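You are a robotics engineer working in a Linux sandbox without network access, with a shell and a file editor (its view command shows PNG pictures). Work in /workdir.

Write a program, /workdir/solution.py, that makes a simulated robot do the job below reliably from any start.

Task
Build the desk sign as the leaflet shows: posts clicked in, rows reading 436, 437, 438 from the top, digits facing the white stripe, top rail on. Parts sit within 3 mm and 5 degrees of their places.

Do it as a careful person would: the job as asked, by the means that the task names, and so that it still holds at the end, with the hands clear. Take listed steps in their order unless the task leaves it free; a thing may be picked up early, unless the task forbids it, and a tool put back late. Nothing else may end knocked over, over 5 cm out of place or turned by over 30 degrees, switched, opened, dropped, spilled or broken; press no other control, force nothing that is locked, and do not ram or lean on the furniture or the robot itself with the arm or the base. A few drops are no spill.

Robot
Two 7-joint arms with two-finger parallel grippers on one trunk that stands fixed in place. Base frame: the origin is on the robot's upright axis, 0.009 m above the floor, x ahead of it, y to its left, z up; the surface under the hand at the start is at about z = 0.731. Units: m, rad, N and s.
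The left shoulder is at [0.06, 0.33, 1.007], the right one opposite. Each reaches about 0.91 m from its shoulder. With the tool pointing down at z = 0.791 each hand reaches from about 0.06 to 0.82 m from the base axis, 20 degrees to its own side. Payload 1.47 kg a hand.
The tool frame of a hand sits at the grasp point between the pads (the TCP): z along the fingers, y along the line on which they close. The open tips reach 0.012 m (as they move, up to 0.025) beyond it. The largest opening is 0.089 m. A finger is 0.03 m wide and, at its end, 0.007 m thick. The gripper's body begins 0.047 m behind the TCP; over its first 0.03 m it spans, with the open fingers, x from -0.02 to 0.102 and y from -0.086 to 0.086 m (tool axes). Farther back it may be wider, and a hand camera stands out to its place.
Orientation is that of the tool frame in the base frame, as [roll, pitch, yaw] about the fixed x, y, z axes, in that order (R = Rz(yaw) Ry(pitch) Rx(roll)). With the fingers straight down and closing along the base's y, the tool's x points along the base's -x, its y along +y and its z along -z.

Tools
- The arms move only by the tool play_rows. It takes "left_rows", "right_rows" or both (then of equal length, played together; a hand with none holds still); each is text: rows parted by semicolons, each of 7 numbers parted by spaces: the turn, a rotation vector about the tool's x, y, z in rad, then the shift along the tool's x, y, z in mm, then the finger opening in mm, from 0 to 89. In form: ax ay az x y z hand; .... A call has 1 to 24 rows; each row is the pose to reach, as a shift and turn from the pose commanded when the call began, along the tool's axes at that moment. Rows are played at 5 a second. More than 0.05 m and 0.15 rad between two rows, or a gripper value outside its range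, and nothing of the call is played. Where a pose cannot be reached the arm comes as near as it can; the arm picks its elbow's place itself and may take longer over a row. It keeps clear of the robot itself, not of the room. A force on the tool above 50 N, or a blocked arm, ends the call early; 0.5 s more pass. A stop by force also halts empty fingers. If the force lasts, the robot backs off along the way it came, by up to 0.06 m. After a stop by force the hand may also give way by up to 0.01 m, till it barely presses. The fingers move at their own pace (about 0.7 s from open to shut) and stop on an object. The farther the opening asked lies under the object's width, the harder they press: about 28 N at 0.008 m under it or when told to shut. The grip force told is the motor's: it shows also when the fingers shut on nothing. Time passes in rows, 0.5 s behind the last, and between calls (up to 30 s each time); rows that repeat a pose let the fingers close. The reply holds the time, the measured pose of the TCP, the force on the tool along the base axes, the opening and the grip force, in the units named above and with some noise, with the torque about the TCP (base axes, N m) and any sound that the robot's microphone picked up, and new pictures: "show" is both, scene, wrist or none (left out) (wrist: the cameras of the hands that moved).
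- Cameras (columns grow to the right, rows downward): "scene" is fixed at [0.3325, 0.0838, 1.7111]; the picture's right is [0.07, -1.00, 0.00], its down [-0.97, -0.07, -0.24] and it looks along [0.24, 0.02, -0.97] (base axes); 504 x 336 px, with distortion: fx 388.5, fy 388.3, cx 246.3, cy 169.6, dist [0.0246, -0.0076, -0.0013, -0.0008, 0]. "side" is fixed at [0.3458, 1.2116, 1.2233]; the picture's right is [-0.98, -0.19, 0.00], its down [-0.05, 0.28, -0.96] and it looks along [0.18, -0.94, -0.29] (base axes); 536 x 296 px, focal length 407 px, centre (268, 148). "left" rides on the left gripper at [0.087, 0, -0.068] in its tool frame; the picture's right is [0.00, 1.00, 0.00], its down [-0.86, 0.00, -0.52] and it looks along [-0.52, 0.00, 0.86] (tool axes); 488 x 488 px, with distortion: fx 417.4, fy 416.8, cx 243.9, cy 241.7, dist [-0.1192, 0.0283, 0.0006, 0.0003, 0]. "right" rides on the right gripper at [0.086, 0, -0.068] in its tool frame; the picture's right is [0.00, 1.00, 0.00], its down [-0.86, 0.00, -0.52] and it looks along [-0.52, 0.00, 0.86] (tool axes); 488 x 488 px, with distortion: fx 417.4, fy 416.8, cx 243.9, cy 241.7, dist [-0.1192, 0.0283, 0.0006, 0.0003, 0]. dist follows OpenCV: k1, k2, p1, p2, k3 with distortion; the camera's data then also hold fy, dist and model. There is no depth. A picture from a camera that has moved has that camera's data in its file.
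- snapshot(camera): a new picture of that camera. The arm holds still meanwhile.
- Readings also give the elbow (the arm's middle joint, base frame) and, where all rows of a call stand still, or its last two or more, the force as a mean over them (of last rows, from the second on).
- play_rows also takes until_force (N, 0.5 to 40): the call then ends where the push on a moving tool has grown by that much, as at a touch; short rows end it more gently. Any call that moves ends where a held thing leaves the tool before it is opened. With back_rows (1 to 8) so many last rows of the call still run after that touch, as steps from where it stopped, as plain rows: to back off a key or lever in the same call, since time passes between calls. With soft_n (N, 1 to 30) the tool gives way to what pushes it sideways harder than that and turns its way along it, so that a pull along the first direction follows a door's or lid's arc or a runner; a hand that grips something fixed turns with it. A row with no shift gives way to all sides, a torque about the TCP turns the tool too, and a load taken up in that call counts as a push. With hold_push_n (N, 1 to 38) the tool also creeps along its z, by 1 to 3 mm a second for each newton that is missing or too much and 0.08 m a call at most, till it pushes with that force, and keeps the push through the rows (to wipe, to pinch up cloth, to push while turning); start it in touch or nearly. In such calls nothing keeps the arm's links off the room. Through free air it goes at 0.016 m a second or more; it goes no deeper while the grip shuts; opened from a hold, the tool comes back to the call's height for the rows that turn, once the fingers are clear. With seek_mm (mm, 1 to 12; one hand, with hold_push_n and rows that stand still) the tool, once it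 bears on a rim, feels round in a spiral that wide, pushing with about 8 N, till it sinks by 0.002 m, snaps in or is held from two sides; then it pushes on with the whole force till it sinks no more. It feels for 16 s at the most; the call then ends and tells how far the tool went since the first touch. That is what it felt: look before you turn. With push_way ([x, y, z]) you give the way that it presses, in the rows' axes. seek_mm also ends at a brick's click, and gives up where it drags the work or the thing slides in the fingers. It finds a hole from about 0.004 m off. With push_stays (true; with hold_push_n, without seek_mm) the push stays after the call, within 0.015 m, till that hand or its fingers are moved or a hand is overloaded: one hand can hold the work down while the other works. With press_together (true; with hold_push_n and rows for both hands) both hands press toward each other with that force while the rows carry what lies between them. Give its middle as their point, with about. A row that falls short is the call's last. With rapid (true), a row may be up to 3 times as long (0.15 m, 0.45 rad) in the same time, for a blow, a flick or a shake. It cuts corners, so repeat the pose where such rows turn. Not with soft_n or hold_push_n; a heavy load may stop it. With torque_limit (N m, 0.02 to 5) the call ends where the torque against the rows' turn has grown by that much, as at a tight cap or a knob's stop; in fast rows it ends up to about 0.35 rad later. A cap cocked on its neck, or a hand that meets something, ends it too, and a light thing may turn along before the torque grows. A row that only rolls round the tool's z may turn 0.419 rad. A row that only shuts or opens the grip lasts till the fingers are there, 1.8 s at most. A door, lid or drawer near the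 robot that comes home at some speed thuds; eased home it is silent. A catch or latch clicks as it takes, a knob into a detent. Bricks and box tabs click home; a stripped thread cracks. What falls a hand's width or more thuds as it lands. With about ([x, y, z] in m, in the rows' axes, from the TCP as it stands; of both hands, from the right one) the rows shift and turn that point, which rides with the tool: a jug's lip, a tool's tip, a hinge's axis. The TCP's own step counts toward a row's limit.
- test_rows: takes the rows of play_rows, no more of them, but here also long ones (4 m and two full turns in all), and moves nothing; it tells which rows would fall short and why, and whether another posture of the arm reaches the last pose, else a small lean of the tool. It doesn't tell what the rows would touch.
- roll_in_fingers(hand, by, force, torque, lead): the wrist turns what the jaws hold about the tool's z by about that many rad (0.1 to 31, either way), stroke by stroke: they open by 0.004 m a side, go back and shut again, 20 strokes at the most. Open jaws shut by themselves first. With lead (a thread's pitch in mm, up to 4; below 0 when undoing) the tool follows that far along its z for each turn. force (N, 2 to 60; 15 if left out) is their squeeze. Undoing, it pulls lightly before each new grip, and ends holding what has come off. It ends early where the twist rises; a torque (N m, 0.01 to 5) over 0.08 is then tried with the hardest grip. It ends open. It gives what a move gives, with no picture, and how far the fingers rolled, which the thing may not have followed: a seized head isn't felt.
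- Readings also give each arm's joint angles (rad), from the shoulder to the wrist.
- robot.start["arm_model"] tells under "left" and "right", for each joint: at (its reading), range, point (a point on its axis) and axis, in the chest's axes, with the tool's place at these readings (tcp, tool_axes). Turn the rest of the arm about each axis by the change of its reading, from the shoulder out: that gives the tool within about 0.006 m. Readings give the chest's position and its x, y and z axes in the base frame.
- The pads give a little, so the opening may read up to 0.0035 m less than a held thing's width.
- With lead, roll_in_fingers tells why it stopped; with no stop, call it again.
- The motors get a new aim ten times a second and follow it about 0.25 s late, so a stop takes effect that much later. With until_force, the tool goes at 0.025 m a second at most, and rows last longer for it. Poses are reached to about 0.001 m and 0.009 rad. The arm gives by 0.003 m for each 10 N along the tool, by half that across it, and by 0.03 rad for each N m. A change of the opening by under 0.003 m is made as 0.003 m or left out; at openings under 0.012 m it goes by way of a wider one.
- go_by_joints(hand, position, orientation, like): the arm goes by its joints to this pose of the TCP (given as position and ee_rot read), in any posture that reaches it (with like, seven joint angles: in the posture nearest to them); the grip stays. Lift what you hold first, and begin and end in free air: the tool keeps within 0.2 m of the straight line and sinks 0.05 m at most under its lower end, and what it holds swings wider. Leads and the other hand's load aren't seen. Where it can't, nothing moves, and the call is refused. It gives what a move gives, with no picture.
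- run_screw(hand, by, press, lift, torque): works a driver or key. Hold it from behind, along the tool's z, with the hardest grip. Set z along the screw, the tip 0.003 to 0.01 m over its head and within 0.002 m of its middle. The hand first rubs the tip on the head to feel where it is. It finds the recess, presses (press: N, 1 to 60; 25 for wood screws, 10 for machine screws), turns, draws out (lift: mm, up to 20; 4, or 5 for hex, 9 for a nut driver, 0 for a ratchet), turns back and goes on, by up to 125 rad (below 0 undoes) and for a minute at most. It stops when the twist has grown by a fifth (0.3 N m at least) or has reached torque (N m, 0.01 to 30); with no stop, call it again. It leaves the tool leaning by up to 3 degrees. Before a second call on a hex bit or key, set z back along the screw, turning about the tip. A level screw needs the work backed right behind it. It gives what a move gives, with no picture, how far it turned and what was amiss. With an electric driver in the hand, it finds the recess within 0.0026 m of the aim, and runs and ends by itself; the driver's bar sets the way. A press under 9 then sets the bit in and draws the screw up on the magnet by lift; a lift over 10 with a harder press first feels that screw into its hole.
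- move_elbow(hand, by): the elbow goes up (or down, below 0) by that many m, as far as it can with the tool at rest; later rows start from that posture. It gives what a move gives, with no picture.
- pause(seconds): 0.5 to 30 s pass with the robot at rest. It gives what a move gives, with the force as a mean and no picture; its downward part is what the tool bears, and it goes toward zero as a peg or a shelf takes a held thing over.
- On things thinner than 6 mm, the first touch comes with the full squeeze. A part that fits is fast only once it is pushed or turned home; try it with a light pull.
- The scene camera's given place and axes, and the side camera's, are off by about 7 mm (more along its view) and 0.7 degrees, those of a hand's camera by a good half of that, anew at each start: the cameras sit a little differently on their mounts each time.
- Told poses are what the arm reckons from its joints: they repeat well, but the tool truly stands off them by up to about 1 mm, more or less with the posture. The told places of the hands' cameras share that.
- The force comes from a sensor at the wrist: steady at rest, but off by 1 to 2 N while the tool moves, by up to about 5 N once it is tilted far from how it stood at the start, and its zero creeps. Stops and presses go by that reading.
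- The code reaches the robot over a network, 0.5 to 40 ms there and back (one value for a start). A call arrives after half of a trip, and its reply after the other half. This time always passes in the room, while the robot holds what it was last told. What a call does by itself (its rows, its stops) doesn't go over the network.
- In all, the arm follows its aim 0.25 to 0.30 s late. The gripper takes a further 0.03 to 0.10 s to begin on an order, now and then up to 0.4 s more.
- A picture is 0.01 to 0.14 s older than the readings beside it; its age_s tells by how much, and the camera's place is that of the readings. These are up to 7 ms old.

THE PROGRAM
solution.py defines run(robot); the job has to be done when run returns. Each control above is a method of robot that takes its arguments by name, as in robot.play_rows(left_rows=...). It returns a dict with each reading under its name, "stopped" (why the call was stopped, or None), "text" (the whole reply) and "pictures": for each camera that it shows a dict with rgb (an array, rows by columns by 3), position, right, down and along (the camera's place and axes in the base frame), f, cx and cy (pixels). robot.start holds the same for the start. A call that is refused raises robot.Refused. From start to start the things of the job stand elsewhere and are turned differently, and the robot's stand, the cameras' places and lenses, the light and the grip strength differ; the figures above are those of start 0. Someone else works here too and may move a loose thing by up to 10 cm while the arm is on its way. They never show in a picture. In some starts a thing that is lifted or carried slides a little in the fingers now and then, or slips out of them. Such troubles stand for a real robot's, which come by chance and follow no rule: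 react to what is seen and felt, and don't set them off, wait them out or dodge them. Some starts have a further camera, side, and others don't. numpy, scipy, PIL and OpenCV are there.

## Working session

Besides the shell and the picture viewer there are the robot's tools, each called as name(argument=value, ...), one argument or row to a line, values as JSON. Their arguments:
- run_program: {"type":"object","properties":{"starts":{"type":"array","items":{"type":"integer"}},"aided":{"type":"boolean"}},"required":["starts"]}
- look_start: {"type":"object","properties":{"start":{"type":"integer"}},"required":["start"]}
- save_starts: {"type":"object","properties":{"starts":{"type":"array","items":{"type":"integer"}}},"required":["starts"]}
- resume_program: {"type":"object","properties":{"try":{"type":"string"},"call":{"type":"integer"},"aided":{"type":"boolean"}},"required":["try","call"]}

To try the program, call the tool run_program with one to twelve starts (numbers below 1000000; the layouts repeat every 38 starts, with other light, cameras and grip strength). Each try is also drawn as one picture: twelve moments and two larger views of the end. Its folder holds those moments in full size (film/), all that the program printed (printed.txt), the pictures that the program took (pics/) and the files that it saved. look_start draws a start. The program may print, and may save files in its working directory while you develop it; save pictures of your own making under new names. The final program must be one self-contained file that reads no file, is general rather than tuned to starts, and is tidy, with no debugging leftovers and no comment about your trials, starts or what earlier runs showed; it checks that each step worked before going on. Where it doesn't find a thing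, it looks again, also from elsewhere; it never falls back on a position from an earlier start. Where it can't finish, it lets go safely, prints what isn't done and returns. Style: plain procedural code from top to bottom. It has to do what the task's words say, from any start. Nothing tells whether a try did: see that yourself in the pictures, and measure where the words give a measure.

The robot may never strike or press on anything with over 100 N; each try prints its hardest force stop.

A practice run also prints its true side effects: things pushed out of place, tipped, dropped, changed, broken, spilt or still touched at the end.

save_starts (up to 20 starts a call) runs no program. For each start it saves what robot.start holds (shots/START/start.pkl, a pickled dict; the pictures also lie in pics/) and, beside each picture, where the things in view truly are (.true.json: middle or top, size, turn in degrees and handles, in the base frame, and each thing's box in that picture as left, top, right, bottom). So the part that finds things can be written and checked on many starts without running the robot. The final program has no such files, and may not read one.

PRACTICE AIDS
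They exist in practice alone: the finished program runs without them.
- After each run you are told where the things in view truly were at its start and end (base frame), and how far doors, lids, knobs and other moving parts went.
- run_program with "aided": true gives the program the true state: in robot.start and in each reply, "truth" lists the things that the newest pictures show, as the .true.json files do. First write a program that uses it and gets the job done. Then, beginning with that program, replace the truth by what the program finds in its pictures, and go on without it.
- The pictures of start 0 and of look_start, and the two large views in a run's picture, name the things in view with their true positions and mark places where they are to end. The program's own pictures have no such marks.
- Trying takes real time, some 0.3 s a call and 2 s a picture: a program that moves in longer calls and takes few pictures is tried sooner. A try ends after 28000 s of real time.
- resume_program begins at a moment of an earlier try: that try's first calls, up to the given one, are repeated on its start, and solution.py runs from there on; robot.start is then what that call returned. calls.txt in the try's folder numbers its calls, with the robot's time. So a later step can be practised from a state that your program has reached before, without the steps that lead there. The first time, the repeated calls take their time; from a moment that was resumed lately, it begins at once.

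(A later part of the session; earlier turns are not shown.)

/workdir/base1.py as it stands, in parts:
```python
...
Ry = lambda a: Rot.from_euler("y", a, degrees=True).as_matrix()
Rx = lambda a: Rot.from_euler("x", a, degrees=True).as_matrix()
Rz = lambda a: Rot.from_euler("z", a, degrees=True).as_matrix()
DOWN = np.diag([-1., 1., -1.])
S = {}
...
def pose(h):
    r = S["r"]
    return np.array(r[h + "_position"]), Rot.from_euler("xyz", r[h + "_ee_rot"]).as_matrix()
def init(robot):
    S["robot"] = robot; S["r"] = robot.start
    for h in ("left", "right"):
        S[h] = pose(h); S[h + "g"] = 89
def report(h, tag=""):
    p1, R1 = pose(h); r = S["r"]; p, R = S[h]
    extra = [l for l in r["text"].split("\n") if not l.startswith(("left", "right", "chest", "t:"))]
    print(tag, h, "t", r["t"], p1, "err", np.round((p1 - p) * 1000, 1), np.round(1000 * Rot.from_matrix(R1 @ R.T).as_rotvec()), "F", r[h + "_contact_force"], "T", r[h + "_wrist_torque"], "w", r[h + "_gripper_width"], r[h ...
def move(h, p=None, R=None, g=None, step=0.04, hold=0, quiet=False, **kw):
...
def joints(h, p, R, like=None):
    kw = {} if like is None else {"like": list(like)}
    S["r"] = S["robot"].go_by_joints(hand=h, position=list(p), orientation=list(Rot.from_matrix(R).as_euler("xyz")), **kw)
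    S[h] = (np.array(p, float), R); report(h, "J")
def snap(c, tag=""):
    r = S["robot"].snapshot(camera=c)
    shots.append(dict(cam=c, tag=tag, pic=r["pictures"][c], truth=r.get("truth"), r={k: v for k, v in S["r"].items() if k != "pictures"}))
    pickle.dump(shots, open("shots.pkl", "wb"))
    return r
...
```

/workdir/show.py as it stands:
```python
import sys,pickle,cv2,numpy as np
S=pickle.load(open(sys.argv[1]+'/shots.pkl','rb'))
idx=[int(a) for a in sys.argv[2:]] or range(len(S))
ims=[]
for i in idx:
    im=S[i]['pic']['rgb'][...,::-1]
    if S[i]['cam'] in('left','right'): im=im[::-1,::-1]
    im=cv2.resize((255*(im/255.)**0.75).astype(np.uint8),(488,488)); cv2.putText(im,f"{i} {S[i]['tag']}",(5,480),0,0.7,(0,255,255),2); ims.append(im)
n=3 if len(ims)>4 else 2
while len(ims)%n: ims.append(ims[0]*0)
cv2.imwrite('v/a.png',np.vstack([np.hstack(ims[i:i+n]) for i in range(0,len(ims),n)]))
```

run_program(
  starts=[38],
  aided=true,
)

```text
start 38: the program ran to its end; ended at 142 s after 61 calls; force stops 0; side effects: none; picture: runs/006_start38/film.png
truly, at the start (base frame, m): number four tile middle [0.547, 0.296, 0.76], turned -93.0 degrees; number three tile middle [0.619, 0.349, 0.76], turned -93.0 degrees; number eight tile middle [0.528, -0.086, 0.76], turned -93.0 degrees; number four tile middle [0.614, 0.238, 0.76], turned -93.0 degrees; number three tile middle [0.531, -0.031, 0.76], turned -93.0 degrees; number seven tile middle [0.598, -0.09, 0.76], turned -93.0 degrees; number four tile middle [0.595, -0.145, 0.76], turned -93.0 degrees; number three tile middle [0.544, 0.241, 0.76], turned -93.0 degrees; number six tile middle [0.617, 0.293, 0.76], turned -93.0 degrees; sign top rail middle [0.514, 0.089, 0.748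], turned 88.0 degrees; grooved post middle [0.688, 0.314, 0.81], turned -93.0 degrees; grooved post middle [0.685, 0.256, 0.81], turned -93.0 degrees; grooved post middle [0.669, -0.059, 0.81], turned -93.0 degrees; grooved post middle [0.667, -0.117, 0.81], turned -93.0 degrees; number five tile middle [0.601, -0.034, 0.76], turned -93.0 degrees; number two tile middle [0.549, 0.352, 0.76], turned -93.0 degrees
truly, at the end (base frame, m): number four tile middle [0.547, 0.297, 0.76], turned -93.0 degrees; number three tile middle [0.619, 0.349, 0.76], turned -93.0 degrees; number eight tile middle [0.528, -0.086, 0.76], turned -93.0 degrees; number four tile middle [0.614, 0.238, 0.76], turned -93.0 degrees; number three tile middle [0.531, -0.031, 0.76], turned -93.0 degrees; number seven tile middle [0.598, -0.089, 0.76], turned -93.0 degrees; number four tile middle [0.595, -0.145, 0.76], turned -93.0 degrees; number three tile middle [0.544, 0.241, 0.76], turned -93.0 degrees; number six tile middle [0.617, 0.293, 0.76], turned -93.0 degrees; sign top rail middle [0.514, 0.089, 0.748], turned 88.0 degrees; grooved post middle [0.663, 0.171, 0.818], turned -93.0 degrees; grooved post middle [0.661, 0.123, 0.818], turned -93.0 degrees; grooved post middle [0.659, 0.076, 0.818], turned -94.0 degrees; grooved post middle [0.656, 0.028, 0.818], turned -92.0 degrees; number five tile middle [0.601, -0.034, 0.76], turned -93.0 degrees; sign foot middle [0.66, 0.099, 0.751], turned -93.0 degrees
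1, 0.818], 'size': [0.013, 0.015, 0.137], 'yaw': -93.0, 'tilt': 0, 'foot_top_z': [0.75, 0.887]}, {'name': 'grooved post', 'centre': [0.661, 0.123, 0.818], 'size': [0.013, 0.015, 0.137], 'yaw': -93.0, 'tilt': 0, 'foot_top_z': [0.75, 0.887]}, {'name': 'grooved post', 'centre': [0.659, 0.075, 0.818], 'size': [0.013, 0.015, 0.137], 'yaw': -94.0, 'tilt': 0, 'foot_top_z': [0.75, 0.887]}, {'name': 'grooved post', 'centre': [0.667, -0.117, 0.81], 'size': [0.013, 0.015, 0.137], 'yaw': -93.0, 'tilt': 0, 'foot_top_z': [0.742, 0.879]}]
 right t 109.9 [ 0.6667 -0.1166  0.8749] err [-0.   0.4  0.3] [0. 0. 0.] F [-0.1, 0.4, -0.1] T [-0.06, 0.0, -0.01] w 0.0347 0.0 None []
 right t 110.8 [ 0.6667 -0.1166  0.875 ] err [-0.   0.4  0.4] [ 1. -0.  1.] F [-0.2, 0.4, 0.0] T [-0.03, -0.01, 0.0] w 0.0133 27.7 None []
 right t 115.9 [0.6567 0.028  0.9047] err [0.2 0.5 1.3] [0. 0. 0.] F [0.3, 0.4, -0.9] T [-0.04, 0.02, -0.01] w 0.0133 27.9 None []
 right t 116.7 [0.6564 0.0274 0.898 ] err [-0.1 -0.1 -0.4] [0. 0. 0.] F [0.2, 0.3, -0.3] T [-0.02, 0.05, -0.01] w 0.0133 28.0 None []
 right t 121.6 [0.6566 0.0277 0.8831] err [0.1 0.2 4.7] [-0. -2. -0.] F [0.1, 0.3, 0.5] T [-0.08, 0.0, -0.02] w 0.0133 27.6 stopped in row 21 (right hand): the force on the tool changed by as much as was asked; the commanded pose now lies on the row's line, as far along as the tool got ["stopped in row 21 (right hand): the force on the tool changed by as much as was asked; the commanded pose now lies on the row's line, as far along as the tool got"]
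depth 0.012324868088789298
 right t 138.8 [0.6578 0.0289 0.8806] err [ 1.2  1.2 -2.5] [ -3.   0. -19.] F [-0.8, -1.4, 7.5] T [-0.22, 0.09, 0.01] w 0.0133 27.9 None ['the right tool went since the first touch: [0.0006, 0.0006, -0.0024]']
depth 0.014824868088789245
 right t 140.6 [0.6576 0.0289 0.8806] err [-0.2  0.   0. ] [-0. -0.  2.] F [0.0, 0.1, -0.1] T [-0.01, 0.01, 0.01] w 0.0296 0.1 None []
[{'name': 'grooved post', 'centre': [0.663, 0.171, 0.818], 'size': [0.013, 0.015, 0.137], 'yaw': -93.0, 'tilt': 0, 'foot_top_z': [0.75, 0.887]}, {'name': 'grooved post', 'centre': [0.661, 0.123, 0.818], 'size': [0.013, 0.015, 0.137], 'yaw': -93.0, 'tilt': 0, 'foot_top_z': [0.75, 0.887]}, {'name': 'grooved post', 'centre': [0.659, 0.076, 0.818], 'size': [0.013, 0.015, 0.137], 'yaw': -94.0, 'tilt': 0, 'foot_top_z': [0.75, 0.887]}, {'name': 'grooved post', 'centre': [0.656, 0.028, 0.818], 'size': [0.013, 0.015, 0.137], 'yaw': -92.0, 'tilt': 0, 'foot_top_z': [0.75, 0.887]}]
```

```bash
cd /workdir; grep -v "^\[{" runs/006_start38/printed.txt | sed 's/stopped in row.*\[/[/; s/the commanded pose.*got//' | cut -c1-260 | head -32; python3 show.py runs/006_start38 0 1 3 12 14 15
```

```text
[0.6772 0.0985 0.81  ] 0.9589139947788414 [0.66   0.0993 0.7619]
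 left t 3.7 [0.6852 0.2565 0.8744] err [ 0.3 -0.  -0.2] [ 3. -2. -3.] F [-0.1, -0.4, 0.5] T [0.03, 0.03, 0.02] w 0.0347 0.1 None []
 left t 4.9 [0.6851 0.2565 0.8745] err [ 0.2 -0.  -0.1] [ 1. -2. -3.] F [-0.2, -0.5, 0.7] T [0.02, 0.02, 0.02] w 0.0133 27.6 None []
 left t 10.0 [0.6614 0.1232 0.9032] err [ 0.1 -0.1  0.3] [ 3. -2. -3.] F [-0.1, -0.1, 0.1] T [0.01, 0.02, 0.0] w 0.0133 27.9 None []
 left t 10.7 [0.6608 0.1233 0.8974] err [-0.5  0.  -0.5] [ 3. -2. -3.] F [-0.1, -0.1, -0.1] T [-0.01, 0.02, 0.01] w 0.0133 27.9 None []
 left t 15.5 [0.6614 0.1227 0.8825] err [ 0.1 -0.6  4.6] [ 3. -2. -3.] F [0.0, 0.0, 0.9] T [0.01, 0.01, 0.02] w 0.0133 27.8 ["stopped in row 21 (left hand): the force on the tool changed by as much as was asked; "]
depth 0.012424868088789398
 left t 32.7 [0.6617 0.1231 0.8798] err [ 0.3  0.4 -2.7] [-12.  -1.  -7.] F [-0.3, -0.8, 7.9] T [0.04, -0.04, 0.04] w 0.0136 28.0 None ['the left tool went since the first touch: [-0.0004, 0.001, -0.0026]']
depth 0.015124868088789323
 left t 34.1 [0.6615 0.1232 0.8798] err [-0.2  0.1  0. ] [ 2. -0.  1.] F [-0.4, -0.6, 0.3] T [0.07, -0.03, 0.04] w 0.0296 0.0 None []
 left t 38.2 [0.688  0.3138 0.8752] err [ 0.3 -0.2  0.6] [5. 3. 2.] F [-0.8, -0.3, 0.2] T [0.03, -0.09, 0.02] w 0.0347 0.1 None []
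 left t 39.3 [0.6883 0.3143 0.8761] err [0.6 0.3 1.5] [3. 2. 1.] F [0.4, -0.9, 1.6] T [0.0, 0.01, 0.02] w 0.0133 28.4 None []
 left t 42.9 [0.665  0.1707 0.9046] err [ 0.9 -0.5  0.1] [ 5.  3. -0.] F [-0.2, -0.6, -0.2] T [0.06, 0.0, 0.03] w 0.0133 27.5 None []
 left t 43.7 [0.6642 0.1723 0.8999] err [0.1 1.1 0.4] [-5.  4.  0.] F [-0.1, -0.3, -0.1] T [0.04, 0.01, 0.02] w 0.0133 28.1 None []
 left t 48.8 [0.6642 0.171  0.8841] err [ 0.1 -0.2  4.6] [-5.  2.  0.] F [-0.1, -0.3, 0.8] T [0.04, -0.02, 0.02] w 0.0133 28.1 ["stopped in row 21 (left hand): the force on the tool changed by as much as was asked; "]
depth 0.012424868088789287
 left t 65.9 [0.6639 0.1717 0.8816] err [-0.3  0.7 -2.5] [ -1.  -9. -16.] F [0.2, -2.2, 7.9] T [-0.11, -0.01, 0.04] w 0.0136 28.1 None ['the left tool went since the first touch: [-0.0004, 0.0005, -0.0022]']
depth 0.014924868088789234
 left t 67.4 [0.6637 0.1716 0.8817] err [-0.2 -0.1  0.1] [ 2. -0.  1.] F [-0.4, -0.5, 0.0] T [0.06, -0.05, 0.03] w 0.0296 0.0 None []
 right t 74.5 [ 0.6695 -0.0605  0.8749] err [-0.  -1.   0.3] [-2. -2. -0.] F [-0.2, 0.2, -0.3] T [-0.04, -0.02, 0.0] w 0.0347 0.0 None []
 right t 76.4 [ 0.669  -0.0601  0.8754] err [-0.5 -0.6  0.8] [-2. -2. -0.] F [-0.2, 0.4, 2.0] T [-0.08, 0.03, -0.01] w 0.0133 28.1 None []
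 right t 79.9 [0.6586 0.0754 0.9036] err [ 0.3  0.  -0.2] [-2. -2. -1.] F [0.0, 0.2, -0.5] T [-0.03, 0.0, -0.01] w 0.0133 28.3 None []
 right t 80.7 [0.6572 0.0751 0.8985] err [-1.1 -0.3 -0.3] [-2. -2. -1.] F [0.0, 0.4, -0.6] T [-0.06, 0.01, -0.01] w 0.0133 27.8 None []
 right t 85.6 [0.6582 0.0755 0.8836] err [-0.1  0.1  4.8] [-2. -2. -1.] F [0.1, 0.4, 0.6] T [-0.06, 0.0, -0.02] w 0.0133 28.2 ["stopped in row 21 (right hand): the force on the tool changed by as much as was asked; "]
depth 0.012224868088789198
 right t 102.8 [0.659  0.0761 0.8808] err [ 0.8  0.6 -2.8] [  3.   2. -12.] F [-0.1, -0.4, 7.4] T [-0.1, 0.06, 0.0] w 0.0133 27.8 None ['the right tool went since the first touch: [0.0003, 0.0001, -0.0024]']
depth 0.015024868088789223
 right t 104.2 [0.6589 0.0759 0.8807] err [-0.1 -0.2 -0.1] [-0. -2.  0.] F [0.0, 0.4, -0.2] T [-0.06, 0.0, -0.02] w 0.0296 0.1 None []
 right t 109.9 [ 0.6667 -0.1166  0.8749] err [-0.   0.4  0.3] [0. 0. 0.] F [-0.1, 0.4, -0.1] T [-0.06, 0.0, -0.01] w 0.0347 0.0 None []
 right t 110.8 [ 0.6667 -0.1166  0.875 ] err [-0.   0.4  0.4] [ 1. -0.  1.] F [-0.2, 0.4, 0.0] T [-0.03, -0.01, 0.0] w 0.0133 27.7 None []
 right t 115.9 [0.6567 0.028  0.9047] err [0.2 0.5 1.3] [0. 0. 0.] F [0.3, 0.4, -0.9] T [-0.04, 0.02, -0.01] w 0.0133 27.9 None []
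 right t 116.7 [0.6564 0.0274 0.898 ] err [-0.1 -0.1 -0.4] [0. 0. 0.] F [0.2, 0.3, -0.3] T [-0.02, 0.05, -0.01] w 0.0133 28.0 None []
```

View /workdir/v/a.png

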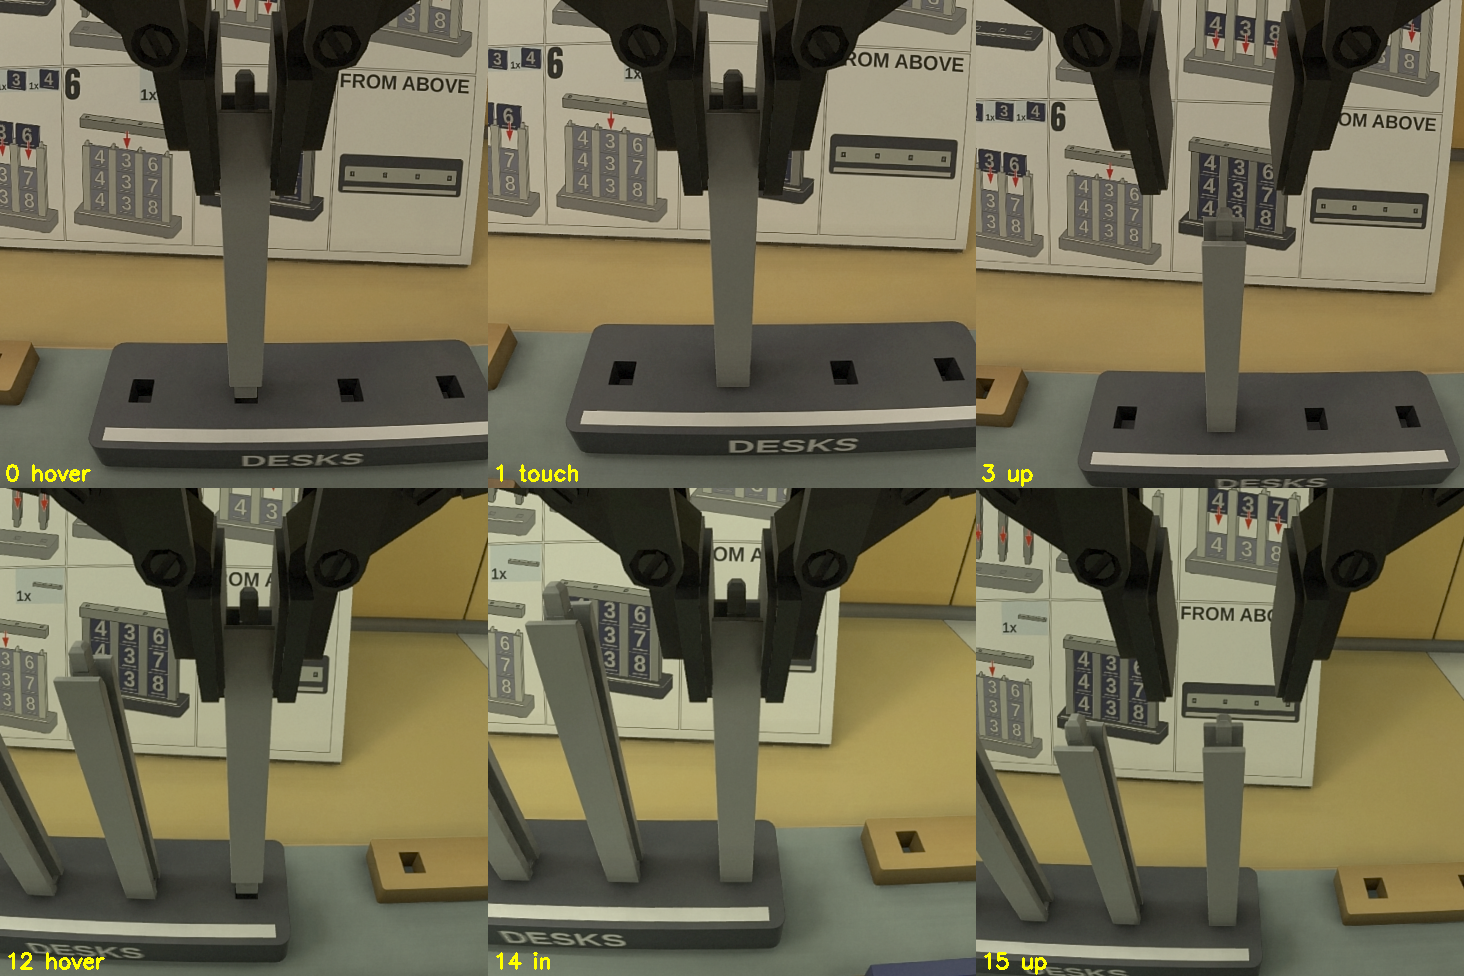

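```bash
cd /workdir; head -16 runs/006_start38/calls.txt; cat base1.py > solution.py; cat >> solution.py <<'E'
def run(robot):
    init(robot)
    h = "left"; S["leftg"] = 0
    for k in range(14):
        r = move(h, S[h][0] - [0, 0, 0.001], hold=1)
        if r["left_contact_force"][2] > 36: break
    snap(h, "pushed")
    for k in range(16):
        r = move(h, S[h][0] + [0, 0, 0.001], hold=1)
        if r["left_contact_force"][2] < -8: break
    r = snap(h, "pulled")
    print([t for t in r["truth"] if "post" in t["name"]])
E
```

```text
1 2.3 s play_rows
2 3.7 s play_rows
3 4.9 s play_rows
4 6.0 s play_rows
5 8.2 s play_rows
6 10.0 s play_rows
7 10.7 s play_rows
8 10.8 s snapshot
9 15.5 s play_rows
10 15.5 s snapshot
11 32.7 s play_rows
12 32.7 s snapshot
13 34.1 s play_rows
14 35.1 s play_rows
15 35.1 s snapshot
16 36.8 s play_rows
```

resume_program(
  try="006_start38",
  call=9,
  aided=true,
)

```text
start 38: the program ran to its end; ended at 45 s after 32 calls; force stops 0; side effects: sign post is still touched; picture: runs/007_start38/film.png
truly, at the start (base frame, m): number four tile middle [0.547, 0.296, 0.76], turned -93.0 degrees; number three tile middle [0.619, 0.349, 0.76], turned -93.0 degrees; number eight tile middle [0.528, -0.086, 0.76], turned -93.0 degrees; number four tile middle [0.614, 0.238, 0.76], turned -93.0 degrees; number three tile middle [0.531, -0.031, 0.76], turned -93.0 degrees; number seven tile middle [0.598, -0.09, 0.76], turned -93.0 degrees; number four tile middle [0.595, -0.145, 0.76], turned -93.0 degrees; number three tile middle [0.544, 0.241, 0.76], turned -93.0 degrees; number six tile middle [0.617, 0.293, 0.76], turned -93.0 degrees; sign top rail middle [0.514, 0.089, 0.748], turned 88.0 degrees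; grooved post middle [0.688, 0.314, 0.81], turned -93.0 degrees; grooved post middle [0.685, 0.256, 0.81], turned -93.0 degrees; grooved post middle [0.669, -0.059, 0.81], turned -93.0 degrees; grooved post middle [0.667, -0.117, 0.81], turned -93.0 degrees; number five tile middle [0.601, -0.034, 0.76], turned -93.0 degrees; number two tile middle [0.549, 0.352, 0.76], turned -93.0 degrees
truly, at the end (base frame, m): number four tile middle [0.547, 0.296, 0.76], turned -93.0 degrees; number three tile middle [0.619, 0.349, 0.76], turned -93.0 degrees; number eight tile middle [0.528, -0.086, 0.76], turned -93.0 degrees; number four tile middle [0.614, 0.238, 0.76], turned -93.0 degrees; number three tile middle [0.531, -0.031, 0.76], turned -93.0 degrees; number seven tile middle [0.598, -0.09, 0.76], turned -93.0 degrees; number four tile middle [0.595, -0.145, 0.76], turned -93.0 degrees; number three tile middle [0.544, 0.241, 0.76], turned -93.0 degrees; number six tile middle [0.617, 0.293, 0.76], turned -93.0 degrees; sign top rail middle [0.514, 0.089, 0.748], turned 88.0 degrees; grooved post middle [0.688, 0.314, 0.81], turned -93.0 degrees; grooved post middle [0.661, 0.124, 0.821], turned -93.0 degrees; grooved post middle [0.669, -0.06, 0.81], turned -93.0 degrees; grooved post middle [0.667, -0.117, 0.81], turned -93.0 degrees; sign foot middle [0.66, 0.099, 0.751], turned -93.0 degrees; sign parts board middle [0.602, 0.102, 0.743], turned -93.0 degrees
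, 15.2] T [0.15, -0.03, -0.01] w 0.0133 27.3 None []
 left t 31.9 [0.6633 0.1225 0.8817] err [ 0.7 -0.1  0.5] [  0. -10.   0.] F [0.5, 0.8, 13.8] T [0.11, -0.18, 0.0] w 0.0133 28.0 None []
 left t 32.9 [0.6634 0.1226 0.8817] err [ 0.8  0.  -0.5] [-2. -8. -1.] F [0.3, 0.6, 12.4] T [0.08, -0.17, 0.0] w 0.0133 28.1 None []
 left t 33.9 [0.6633 0.1228 0.8817] err [ 0.7  0.2 -1.5] [-2. -8.  1.] F [0.5, 0.1, 11.1] T [0.07, -0.19, 0.01] w 0.0133 28.0 None []
 left t 34.8 [0.6631 0.1226 0.8819] err [ 0.5  0.  -2.3] [-1. -6.  1.] F [0.7, 0.1, 9.8] T [0.01, -0.16, -0.01] w 0.0133 27.8 None []
 left t 35.8 [0.6627 0.1224 0.8819] err [ 0.1 -0.2 -3.3] [-0. -6.  0.] F [1.0, 0.4, 8.6] T [0.08, -0.18, 0.0] w 0.0133 28.0 None []
 left t 36.8 [0.6627 0.1224 0.8819] err [ 0.1 -0.2 -4.3] [-0. -6.  0.] F [1.0, 0.4, 8.6] T [0.09, -0.17, 0.0] w 0.0133 28.0 None []
 left t 37.7 [0.6629 0.1229 0.8819] err [ 0.2  0.5 -1. ] [-3.  4.  1.] F [0.8, -0.2, 5.8] T [-0.04, -0.15, 0.0] w 0.0133 28.1 None []
 left t 38.7 [0.6628 0.1228 0.8819] err [ 0.1  0.4 -2. ] [-1.  4. -0.] F [0.9, 0.0, 4.5] T [-0.01, -0.16, -0.01] w 0.0133 28.1 None []
 left t 39.7 [0.6627 0.1229 0.8819] err [ 0.   0.5 -3. ] [-1.  4.  2.] F [1.1, -0.1, 3.2] T [-0.02, -0.19, 0.0] w 0.0133 27.7 None []
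 left t 40.6 [0.6621 0.1232 0.882 ] err [-0.6  0.8 -3.9] [-1.  5. -0.] F [1.2, -0.1, 2.6] T [-0.01, -0.21, 0.0] w 0.0133 27.9 None []
 left t 41.6 [0.662  0.1231 0.8819] err [-0.1 -0.1 -1.1] [ 1. -0.  0.] F [1.2, 0.0, 2.7] T [-0.02, -0.19, 0.0] w 0.0133 28.0 None []
 left t 42.6 [0.6612 0.1232 0.8822] err [-0.9  0.  -1.8] [1. 2. 0.] F [1.3, -0.6, 0.3] T [0.01, -0.14, 0.02] w 0.0133 28.5 None []
 left t 43.5 [0.6613 0.1234 0.8836] err [-0.8  0.2 -1.4] [-1.  5. -0.] F [0.4, -0.4, -0.2] T [0.04, 0.0, 0.03] w 0.0133 27.8 None []
 left t 44.5 [0.6615 0.1235 0.8843] err [-0.6  0.3 -1.7] [-1.  7. -0.] F [0.2, -0.3, 0.0] T [0.03, 0.05, 0.02] w 0.0133 27.7 None []
[{'name': 'grooved post', 'centre': [0.688, 0.314, 0.81], 'size': [0.013, 0.015, 0.137], 'yaw': -93.0, 'tilt': 0, 'foot_top_z': [0.742, 0.879]}, {'name': 'grooved post', 'centre': [0.661, 0.124, 0.821], 'size': [0.013, 0.015, 0.137], 'yaw': -93.0, 'tilt': 0, 'foot_top_z': [0.752, 0.889]}, {'name': 'grooved post', 'centre': [0.669, -0.06, 0.81], 'size': [0.013, 0.015, 0.137], 'yaw': -93.0, 'tilt': 0, 'foot_top_z': [0.742, 0.879]}, {'name': 'grooved post', 'centre': [0.667, -0.117, 0.81], 'size': [0.013, 0.015, 0.137], 'yaw': -93.0, 'tilt': 0, 'foot_top_z': [0.742, 0.879]}]
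```

```bash
cd /workdir; head -16 runs/007_start38/printed.txt | cut -c1-220; cat runs/007_start38/calls.txt | head -12
```

```text
 left t 16.5 [0.6613 0.1227 0.8824] err [ 0.  -0.1  1. ] [0. 0. 0.] F [-0.2, 0.0, 2.6] T [0.03, 0.01, 0.03] w 0.0133 28.0 None []
 left t 17.4 [0.6613 0.1226 0.8824] err [ 0.  -0.2  2. ] [0. 0. 0.] F [-0.4, 0.2, 4.2] T [0.04, 0.04, 0.02] w 0.0133 28.1 None []
 left t 18.4 [0.6614 0.1228 0.8823] err [0.1 0.  2.9] [-2.  0. -1.] F [-0.6, -0.2, 5.5] T [0.02, 0.07, 0.03] w 0.0133 28.0 None []
 left t 19.4 [0.6615 0.1223 0.8823] err [ 0.2 -0.5  3.9] [0. 0. 0.] F [-0.8, 0.8, 6.8] T [0.05, 0.15, 0.01] w 0.0133 27.6 None []
 left t 20.3 [0.6617 0.1223 0.8823] err [ 0.4 -0.5  4.9] [0. 0. 0.] F [-1.2, 0.6, 8.0] T [0.03, 0.18, 0.01] w 0.0133 27.8 None []
 left t 21.3 [0.6617 0.1223 0.8823] err [0. 0. 1.] [0. 0. 0.] F [-1.2, 0.6, 8.0] T [0.03, 0.18, 0.01] w 0.0133 27.5 None []
 left t 22.3 [0.662  0.122  0.8821] err [ 0.3 -0.3  1.8] [-0. -2.  0.] F [-1.3, 0.5, 10.5] T [0.1, 0.13, 0.03] w 0.0133 27.8 None []
 left t 23.2 [0.662  0.122  0.8821] err [ 0.3 -0.3  2.8] [-2. -3. -1.] F [-1.3, 0.5, 10.6] T [0.1, 0.15, 0.02] w 0.0133 27.9 None []
 left t 24.2 [0.6624 0.1225 0.8821] err [0.7 0.2 3.8] [-7. -1.  2.] F [-1.1, 1.1, 11.9] T [0.18, 0.03, 0.03] w 0.0133 28.1 None []
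 left t 25.2 [0.6626 0.1226 0.8822] err [0.9 0.3 4.9] [-9. -1.  1.] F [-1.6, 1.2, 13.1] T [0.14, 0.09, 0.02] w 0.0133 27.6 None []
 left t 26.1 [0.663  0.1225 0.8821] err [ 0.4 -0.1  0.9] [0. 0. 0.] F [-1.4, 1.1, 14.4] T [0.17, 0.1, 0.03] w 0.0133 27.4 None []
 left t 27.1 [0.6629 0.1224 0.8821] err [ 0.3 -0.2  1.9] [-0. -4. -1.] F [-1.0, 1.3, 15.7] T [0.16, 0.05, 0.02] w 0.0133 27.9 None []
 left t 28.1 [0.6638 0.1223 0.8817] err [ 1.2 -0.3  2.5] [-0. -4. -1.] F [-1.1, 1.7, 16.7] T [0.17, 0.07, 0.0] w 0.0133 27.4 None []
 left t 29.0 [0.6641 0.1221 0.8816] err [ 1.5 -0.5  3.4] [ 2. -6.  1.] F [-0.9, 1.9, 18.0] T [0.18, 0.06, -0.01] w 0.0133 27.4 None []
 left t 30.0 [0.6637 0.1222 0.8817] err [ 1.1 -0.4  2.5] [-0. -9.  0.] F [0.1, 1.5, 16.6] T [0.15, -0.06, 0.0] w 0.0133 28.0 None []
 left t 31.0 [0.6639 0.1222 0.8817] err [ 1.3 -0.4  1.5] [-0. -6.  0.] F [-0.3, 1.3, 15.2] T [0.15, -0.03, -0.01] w 0.0133 27.3 None []
1 2.3 s play_rows
2 3.7 s play_rows
3 4.9 s play_rows
4 6.0 s play_rows
5 8.2 s play_rows
6 10.0 s play_rows
7 10.7 s play_rows
8 10.8 s snapshot
9 15.5 s play_rows
10 16.5 s play_rows
11 17.4 s play_rows
12 18.4 s play_rows
```

```bash
cd /workdir; cat base1.py > solution.py; cat >> solution.py <<'E'
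def run(robot):
    init(robot)
    h = "left"; S["leftg"] = 0
    way = list(S[h][1].T @ [0, 0, -1])
    for f in (20, 25, 30, 35):
        r = move(h, hold=10, hold_push_n=f, push_way=way)
        if "click" in r["text"]: break
    r = snap(h, "pushed")
    print([t for t in r["truth"] if "post" in t["name"]][1])
    for k in range(5):
        r = move(h, S[h][0] + [0, 0, 0.003], hold=1)
        if r["left_contact_force"][2] < -6: break
    r = snap(h, "pulled")
    print([t for t in r["truth"] if "post" in t["name"]][1])
E
```

```text
(no output)
```

resume_program(
  try="006_start38",
  call=9,
  aided=true,
)

```text
start 38: the program ran to its end; ended at 31 s after 11 calls; force stops 0; side effects: sign post is still touched; picture: runs/008_start38/film.png
truly, at the start (base frame, m): number four tile middle [0.547, 0.296, 0.76], turned -93.0 degrees; number three tile middle [0.619, 0.349, 0.76], turned -93.0 degrees; number eight tile middle [0.528, -0.086, 0.76], turned -93.0 degrees; number four tile middle [0.614, 0.238, 0.76], turned -93.0 degrees; number three tile middle [0.531, -0.031, 0.76], turned -93.0 degrees; number seven tile middle [0.598, -0.09, 0.76], turned -93.0 degrees; number four tile middle [0.595, -0.145, 0.76], turned -93.0 degrees; number three tile middle [0.544, 0.241, 0.76], turned -93.0 degrees; number six tile middle [0.617, 0.293, 0.76], turned -93.0 degrees; sign top rail middle [0.514, 0.089, 0.748], turned 88.0 degrees; grooved post middle [0.688, 0.314, 0.81], turned -93.0 degrees; grooved post middle [0.685, 0.256, 0.81], turned -93.0 degrees; grooved post middle [0.669, -0.059, 0.81], turned -93.0 degrees; grooved post middle [0.667, -0.117, 0.81], turned -93.0 degrees; number five tile middle [0.601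, -0.034, 0.76], turned -93.0 degrees; number two tile middle [0.549, 0.352, 0.76], turned -93.0 degrees
truly, at the end (base frame, m): number four tile middle [0.547, 0.296, 0.76], turned -93.0 degrees; number three tile middle [0.62, 0.348, 0.76], turned -93.0 degrees; number eight tile middle [0.528, -0.086, 0.76], turned -93.0 degrees; number four tile middle [0.614, 0.237, 0.76], turned -93.0 degrees; number three tile middle [0.531, -0.031, 0.76], turned -93.0 degrees; number seven tile middle [0.598, -0.09, 0.76], turned -93.0 degrees; number four tile middle [0.595, -0.145, 0.76], turned -93.0 degrees; number three tile middle [0.544, 0.241, 0.76], turned -93.0 degrees; number six tile middle [0.617, 0.293, 0.76], turned -93.0 degrees; sign top rail middle [0.514, 0.089, 0.748], turned 88.0 degrees; grooved post middle [0.688, 0.313, 0.81], turned -93.0 degrees; grooved post middle [0.662, 0.123, 0.817], turned -93.0 degrees; grooved post middle [0.67, -0.06, 0.81], turned -93.0 degrees; grooved post middle [0.667, -0.117, 0.81], turned -93.0 degrees; sign foot middle [0.66, 0.099, 0.751], turned -93.0 degrees; sign parts board middle [0.603, 0.102, 0.743], turned -93.0 degrees
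 left t 18.3 [0.6635 0.1213 0.8819] err [ 2.2 -1.5 -0.5] [ -5. -10.   0.] F [-0.2, 2.1, 19.8] T [0.23, 0.08, -0.01] w 0.0136 28.6 None []
 left t 21.0 [0.6631 0.1223 0.8572] err [ -0.4   1.  -24.7] [-2.  3.  1.] F [0.1, 1.0, 13.8] T [0.15, 0.03, 0.01] w 0.0133 28.3 None []
 left t 23.8 [0.6628 0.1225 0.8365] err [ -0.3   0.2 -20.7] [ -4. -10.  -1.] F [-9.2, 7.6, 29.9] T [0.07, 0.01, -0.01] w 0.0133 27.8 None ['heard: snap']
 left t 26.6 [0.6632 0.1222 0.8365] err [ 0.4 -0.3  0. ] [2. 2. 1.] F [-11.1, 9.1, 34.1] T [0.14, 0.11, -0.04] w 0.0133 27.5 None []
{'name': 'grooved post', 'centre': [0.662, 0.123, 0.817], 'size': [0.013, 0.015, 0.137], 'yaw': -93.0, 'tilt': 1, 'foot_top_z': [0.749, 0.886]}
 left t 27.6 [0.6629 0.1222 0.8365] err [-0.3  0.  -3. ] [ 1. -4.  0.] F [-8.4, 7.6, 30.3] T [0.13, -0.03, -0.01] w 0.0133 27.9 None []
 left t 28.5 [0.6632 0.1222 0.8365] err [ 0.  0. -6.] [0. 0. 0.] F [-7.7, 6.8, 26.0] T [0.1, -0.08, -0.02] w 0.0133 28.8 None []
 left t 29.5 [0.6635 0.1222 0.8363] err [ 0.3  0.  -3.2] [0. 0. 0.] F [-6.0, 5.5, 21.3] T [0.1, -0.15, -0.03] w 0.0133 28.1 None []
 left t 30.5 [0.6635 0.1222 0.8363] err [ 0.3  0.  -6.2] [-0. -1. -2.] F [-3.8, 3.0, 16.4] T [0.06, -0.28, -0.03] w 0.0133 27.4 None []
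 left t 31.4 [0.6635 0.1222 0.8364] err [ 0.   0.  -2.9] [0. 0. 0.] F [-1.8, 1.5, 11.7] T [0.03, -0.39, -0.03] w 0.0133 27.9 None []
{'name': 'grooved post', 'centre': [0.662, 0.123, 0.817], 'size': [0.013, 0.015, 0.137], 'yaw': -93.0, 'tilt': 1, 'foot_top_z': [0.749, 0.886]}
```

```bash
cd /workdir; sed -i 's/extra = \[l for l in/extra = [l[:60] for l in/; s/r\["stopped"\], extra)/extra)/' base1.py; cat base1.py > solution.py; cat >> solution.py <<'E'
def run(robot):
    init(robot)
    o = np.array([0.6772, 0.0985, 0.81]); s = 0.9589; B = Rz(-2.79)
    foot = np.array([0.66, 0.0993, 0.7619])
    at = lambda x, y, z: foot + B @ np.array([x, y, z]) * s
    def tr(r, k): print([(t["centre"], t["yaw"], t["tilt"]) for t in r["truth"] if k in t["name"]])
    move("right", [0.45, -0.25, 1.05], DOWN, quiet=True)
    h = "left"
    for y, th in ((0.075, 0), (0.025, 10), (-0.025, 20), (-0.075, 30)):
        R = B @ Ry(-th) @ DOWN
        tcp = at(0, y, 0.131) - 0.025 * R[:, 2]
        move(h, tcp + [0, 0, 0.03], R, g=0, quiet=True)
        move(h, tcp + [0, 0, 0.006], R, step=0.01, quiet=True)
        move(h, tcp - [0, 0, 0.005], step=0.002, until_force=3); print("touch at", pose(h)[0] - tcp)
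        for k in range(14):
            r = move(h, S[h][0] - [0, 0, 0.003], hold=1) if 0 else None
            rows = "0 0 0 %f %f %f 0" % tuple(R.T @ [0, 0, -3.0])
            S["r"] = r = robot.play_rows(left_rows=rows)
            print("   ", np.array(r["left_position"]) - tcp, r["left_contact_force"], "snap" in r["text"])
            if "snap" in r["text"] or r["left_contact_force"][2] > 38: break
        S[h] = (S[h][0] - [0, 0, 0.003 * (k + 1)], R)
        move(h, tcp + [0, 0, 0.03], R, step=0.02)
    tr(snap(h, "pressed"), "post")
    # tile, edge grip
    R = B @ Ry(-15) @ DOWN
    top = at(-0.055, 0.142, 0.018)
    off = np.array([0, 0, -0.008]) - 0.024 * R[:, 2]
    move(h, top + off + [0, 0, 0.16], R, g=47, quiet=True)
    move(h, top + off + [0, 0, 0.03], R, quiet=True)
    move(h, top + off, R, step=0.005, until_force=5); snap(h, "edge pre")
    move(h, g=0)
    move(h, top + off + [0, 0, 0.17], R, quiet=True)
    goal = at(0, 0.05, 0.131 + 0.04) + off
    move(h, goal + [0, 0, 0.015], R, quiet=True); move(h, goal + [0, 0, 0.003], R, step=0.005); snap(h, "edge hover")
    move(h, goal - [0, 0, 0.024], R, step=0.002, until_force=5); snap(h, "edge in")
    move(h, g=52, hold=2)
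    move(h, goal + [0, 0, 0.02], R, quiet=True); tr(snap(h, "edge done"), "four")
    # tiles, face grip
    joints("right", at(-0.14, -0.05, 0.23), Rz(12) @ B @ Ry(-30) @ DOWN)
    for src, col, th in (((-0.128, 0.142), 0.0, 25), ((-0.055, 0.2), -0.05, 0)):
        R = B @ Rx(-th) @ Rz(90) @ DOWN
        top = at(*src, 0.018)
        off = np.array([0, 0, -0.009 - 0.003 * (th == 0)]) - 0.025 * R[:, 2]
        move(h, at(0, 0.15, 0.2), R, g=25, quiet=True)
        move(h, top + off + [0, 0, 0.16], R, quiet=True)
        move(h, top + off + [0, 0, 0.03], R, quiet=True)
        move(h, top + off, R, step=0.005, until_force=5); snap(h, "face pre")
        move(h, g=0)
        move(h, top + off + [0, 0, 0.17], R, quiet=True)
        goal = at(0, col, 0.131 + 0.04) + off
        move(h, goal + [0, 0, 0.015], R, quiet=True); move(h, goal + [0, 0, 0.003], R, step=0.005); snap(h, "face hover"); snap("right", "watch")
        move(h, goal - [0, 0, 0.048 if th else 0.095], R, step=0.004, until_force=5); snap("right", "face in")
        move(h, g=14, hold=2)
        move(h, goal + [0, 0, 0.02], R, quiet=True); r = snap("right", "face done"); tr(r, "three"); tr(r, "six")
E
```

```text
(no output)
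```

resume_program(
  try="006_start38",
  call=61,
  aided=true,
)

```text
start 38: the program ran to its end; ended at 256 s after 102 calls; force stops 1, the hardest at 50 N; side effects: none; picture: runs/009_start38/film.png
truly, at the start (base frame, m): number four tile middle [0.547, 0.296, 0.76], turned -93.0 degrees; number three tile middle [0.619, 0.349, 0.76], turned -93.0 degrees; number eight tile middle [0.528, -0.086, 0.76], turned -93.0 degrees; number four tile middle [0.614, 0.238, 0.76], turned -93.0 degrees; number three tile middle [0.531, -0.031, 0.76], turned -93.0 degrees; number seven tile middle [0.598, -0.09, 0.76], turned -93.0 degrees; number four tile middle [0.595, -0.145, 0.76], turned -93.0 degrees; number three tile middle [0.544, 0.241, 0.76], turned -93.0 degrees; number six tile middle [0.617, 0.293, 0.76], turned -93.0 degrees; sign top rail middle [0.514, 0.089, 0.748], turned 88.0 degrees; grooved post middle [0.688, 0.314, 0.81], turned -93.0 degrees; grooved post middle [0.685, 0.256, 0.81], turned -93.0 degrees; grooved post middle [0.669, -0.059, 0.81], turned -93.0 degrees; grooved post middle [0.667, -0.117, 0.81], turned -93.0 degrees; number five tile middle [0.601, -0.034, 0.76], turned -93.0 degrees; number two tile middle [0.549, 0.352, 0.76], turned -93.0 degrees
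truly, at the end (base frame, m): number four tile middle [0.547, 0.296, 0.76], turned -93.0 degrees; number three tile middle [0.619, 0.349, 0.76], turned -93.0 degrees; number eight tile middle [0.528, -0.086, 0.76], turned -93.0 degrees; number four tile middle [0.662, 0.147, 0.781], turned -93.0 degrees; number three tile middle [0.531, -0.031, 0.76], turned -93.0 degrees; number seven tile middle [0.598, -0.09, 0.76], turned -93.0 degrees; number four tile middle [0.595, -0.145, 0.76], turned -93.0 degrees; number three tile middle [0.66, 0.099, 0.781], turned -92.0 degrees; number six tile middle [0.658, 0.051, 0.782], turned -93.0 degrees; sign top rail middle [0.514, 0.089, 0.748], turned 88.0 degrees; grooved post middle [0.664, 0.171, 0.817], turned -93.0 degrees; grooved post middle [0.661, 0.123, 0.817], turned -93.0 degrees; grooved post middle [0.659, 0.075, 0.817], turned -93.0 degrees; grooved post middle [0.657, 0.027, 0.818], turned -93.0 degrees; sign foot middle [0.66, 0.099, 0.751], turned -93.0 degrees; number five tile middle [0.601, -0.034, 0.76], turned -93.0 degrees
.5 ['stops so far: 1, the hardest at 50 N']
 left t 213.4 [0.6567 0.1465 0.9167] err [ 0.6 -1.  -0.4] [ 2.  4. -3.] F [0.1, -0.7, 0.2] T [0.11, 0.02, 0.04] w 0.052 0.2 ['stops so far: 1, the hardest at 50 N']
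[([0.547, 0.296, 0.76], -93.0, 0), ([0.663, 0.147, 0.781], -93.0, 0), ([0.596, -0.145, 0.76], -93.0, 0)]
J right t 216.8 [0.5242 0.0568 0.982 ] err [ 0.6 -1.1 -0.4] [ 2. -0. -1.] F [0.1, 0.5, -0.3] T [-0.06, 0.01, -0.02] w 0.0887 0.1 ['stops so far: 1, the hardest at 50 N']
 left t 225.0 [0.5444 0.2515 0.7923] err [-0.1 -0.3 -0.5] [-2.  3. -2.] F [-0.3, 0.0, 0.4] T [0.07, -0.02, 0.02] w 0.0252 0.1 ['stops so far: 1, the hardest at 50 N']
 left t 226.2 [0.5443 0.2516 0.7923] err [-0.2 -0.2 -0.5] [-2.  3. -2.] F [-0.3, -0.1, 0.4] T [0.08, -0.02, 0.02] w 0.0054 26.8 ['stops so far: 1, the hardest at 50 N']
 left t 230.6 [0.6611 0.1101 0.9416] err [ 0.6  0.2 -0.9] [-2.  3. -0.] F [-0.5, 0.1, 0.2] T [0.05, -0.04, 0.05] w 0.0054 27.0 ['stops so far: 1, the hardest at 50 N']
 left t 234.0 [0.6615 0.1088 0.8977] err [ 1.  -1.1  6.2] [ 0.  1. -1.] F [-0.3, -0.3, 0.5] T [0.12, -0.05, 0.02] w 0.0054 26.9 ['stops so far: 1, the hardest at 50 N', 'stopped in row 13 (left hand): the force on the tool changed']
 left t 235.4 [0.661  0.1089 0.898 ] err [-0.5  0.1  0.3] [-2.  0. -0.] F [-0.5, -1.8, 1.3] T [0.01, 0.01, 0.03] w 0.0139 0.1 ['stops so far: 1, the hardest at 50 N']
[([0.619, 0.349, 0.76], -93.0, 0), ([0.531, -0.031, 0.76], -93.0, 0), ([0.66, 0.099, 0.781], -92.0, 0)]
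[([0.616, 0.293, 0.76], -92.0, 0)]
 left t 242.3 [0.6162 0.2945 0.7926] err [-0.5  1.1  0.4] [-2.  1. -1.] F [0.0, -0.5, 0.3] T [0.1, 0.0, 0.0] w 0.0248 0.1 ['stops so far: 1, the hardest at 50 N']
 left t 243.3 [0.6162 0.2946 0.7925] err [-0.5  1.2  0.3] [-2.  1. -1.] F [0.2, -0.4, 0.2] T [0.09, 0.02, -0.01] w 0.0054 27.2 ['stops so far: 1, the hardest at 50 N']
 left t 248.2 [0.657  0.0522 0.9422] err [-0.7  0.8  0.3] [-2. -0.  0.] F [0.3, -0.3, 0.6] T [0.05, 0.04, 0.01] w 0.0054 27.4 ['stops so far: 1, the hardest at 50 N']
 left t 253.6 [0.6575 0.0524 0.8454] err [-0.2  1.   1.5] [-2. -1.  0.] F [3.4, -1.1, 2.1] T [0.09, -0.04, -0.05] w 0.0054 26.4 ['stops so far: 1, the hardest at 50 N']
 left t 255.0 [0.6568 0.052  0.8442] err [-0.9  0.6  0.3] [-2. -1.  0.] F [0.0, -0.3, 0.3] T [0.07, 0.0, -0.01] w 0.0139 0.0 ['stops so far: 1, the hardest at 50 N']
[([0.619, 0.349, 0.76], -93.0, 0), ([0.531, -0.031, 0.76], -93.0, 0), ([0.66, 0.099, 0.781], -92.0, 0)]
[([0.658, 0.051, 0.782], -93.0, 2)]
```

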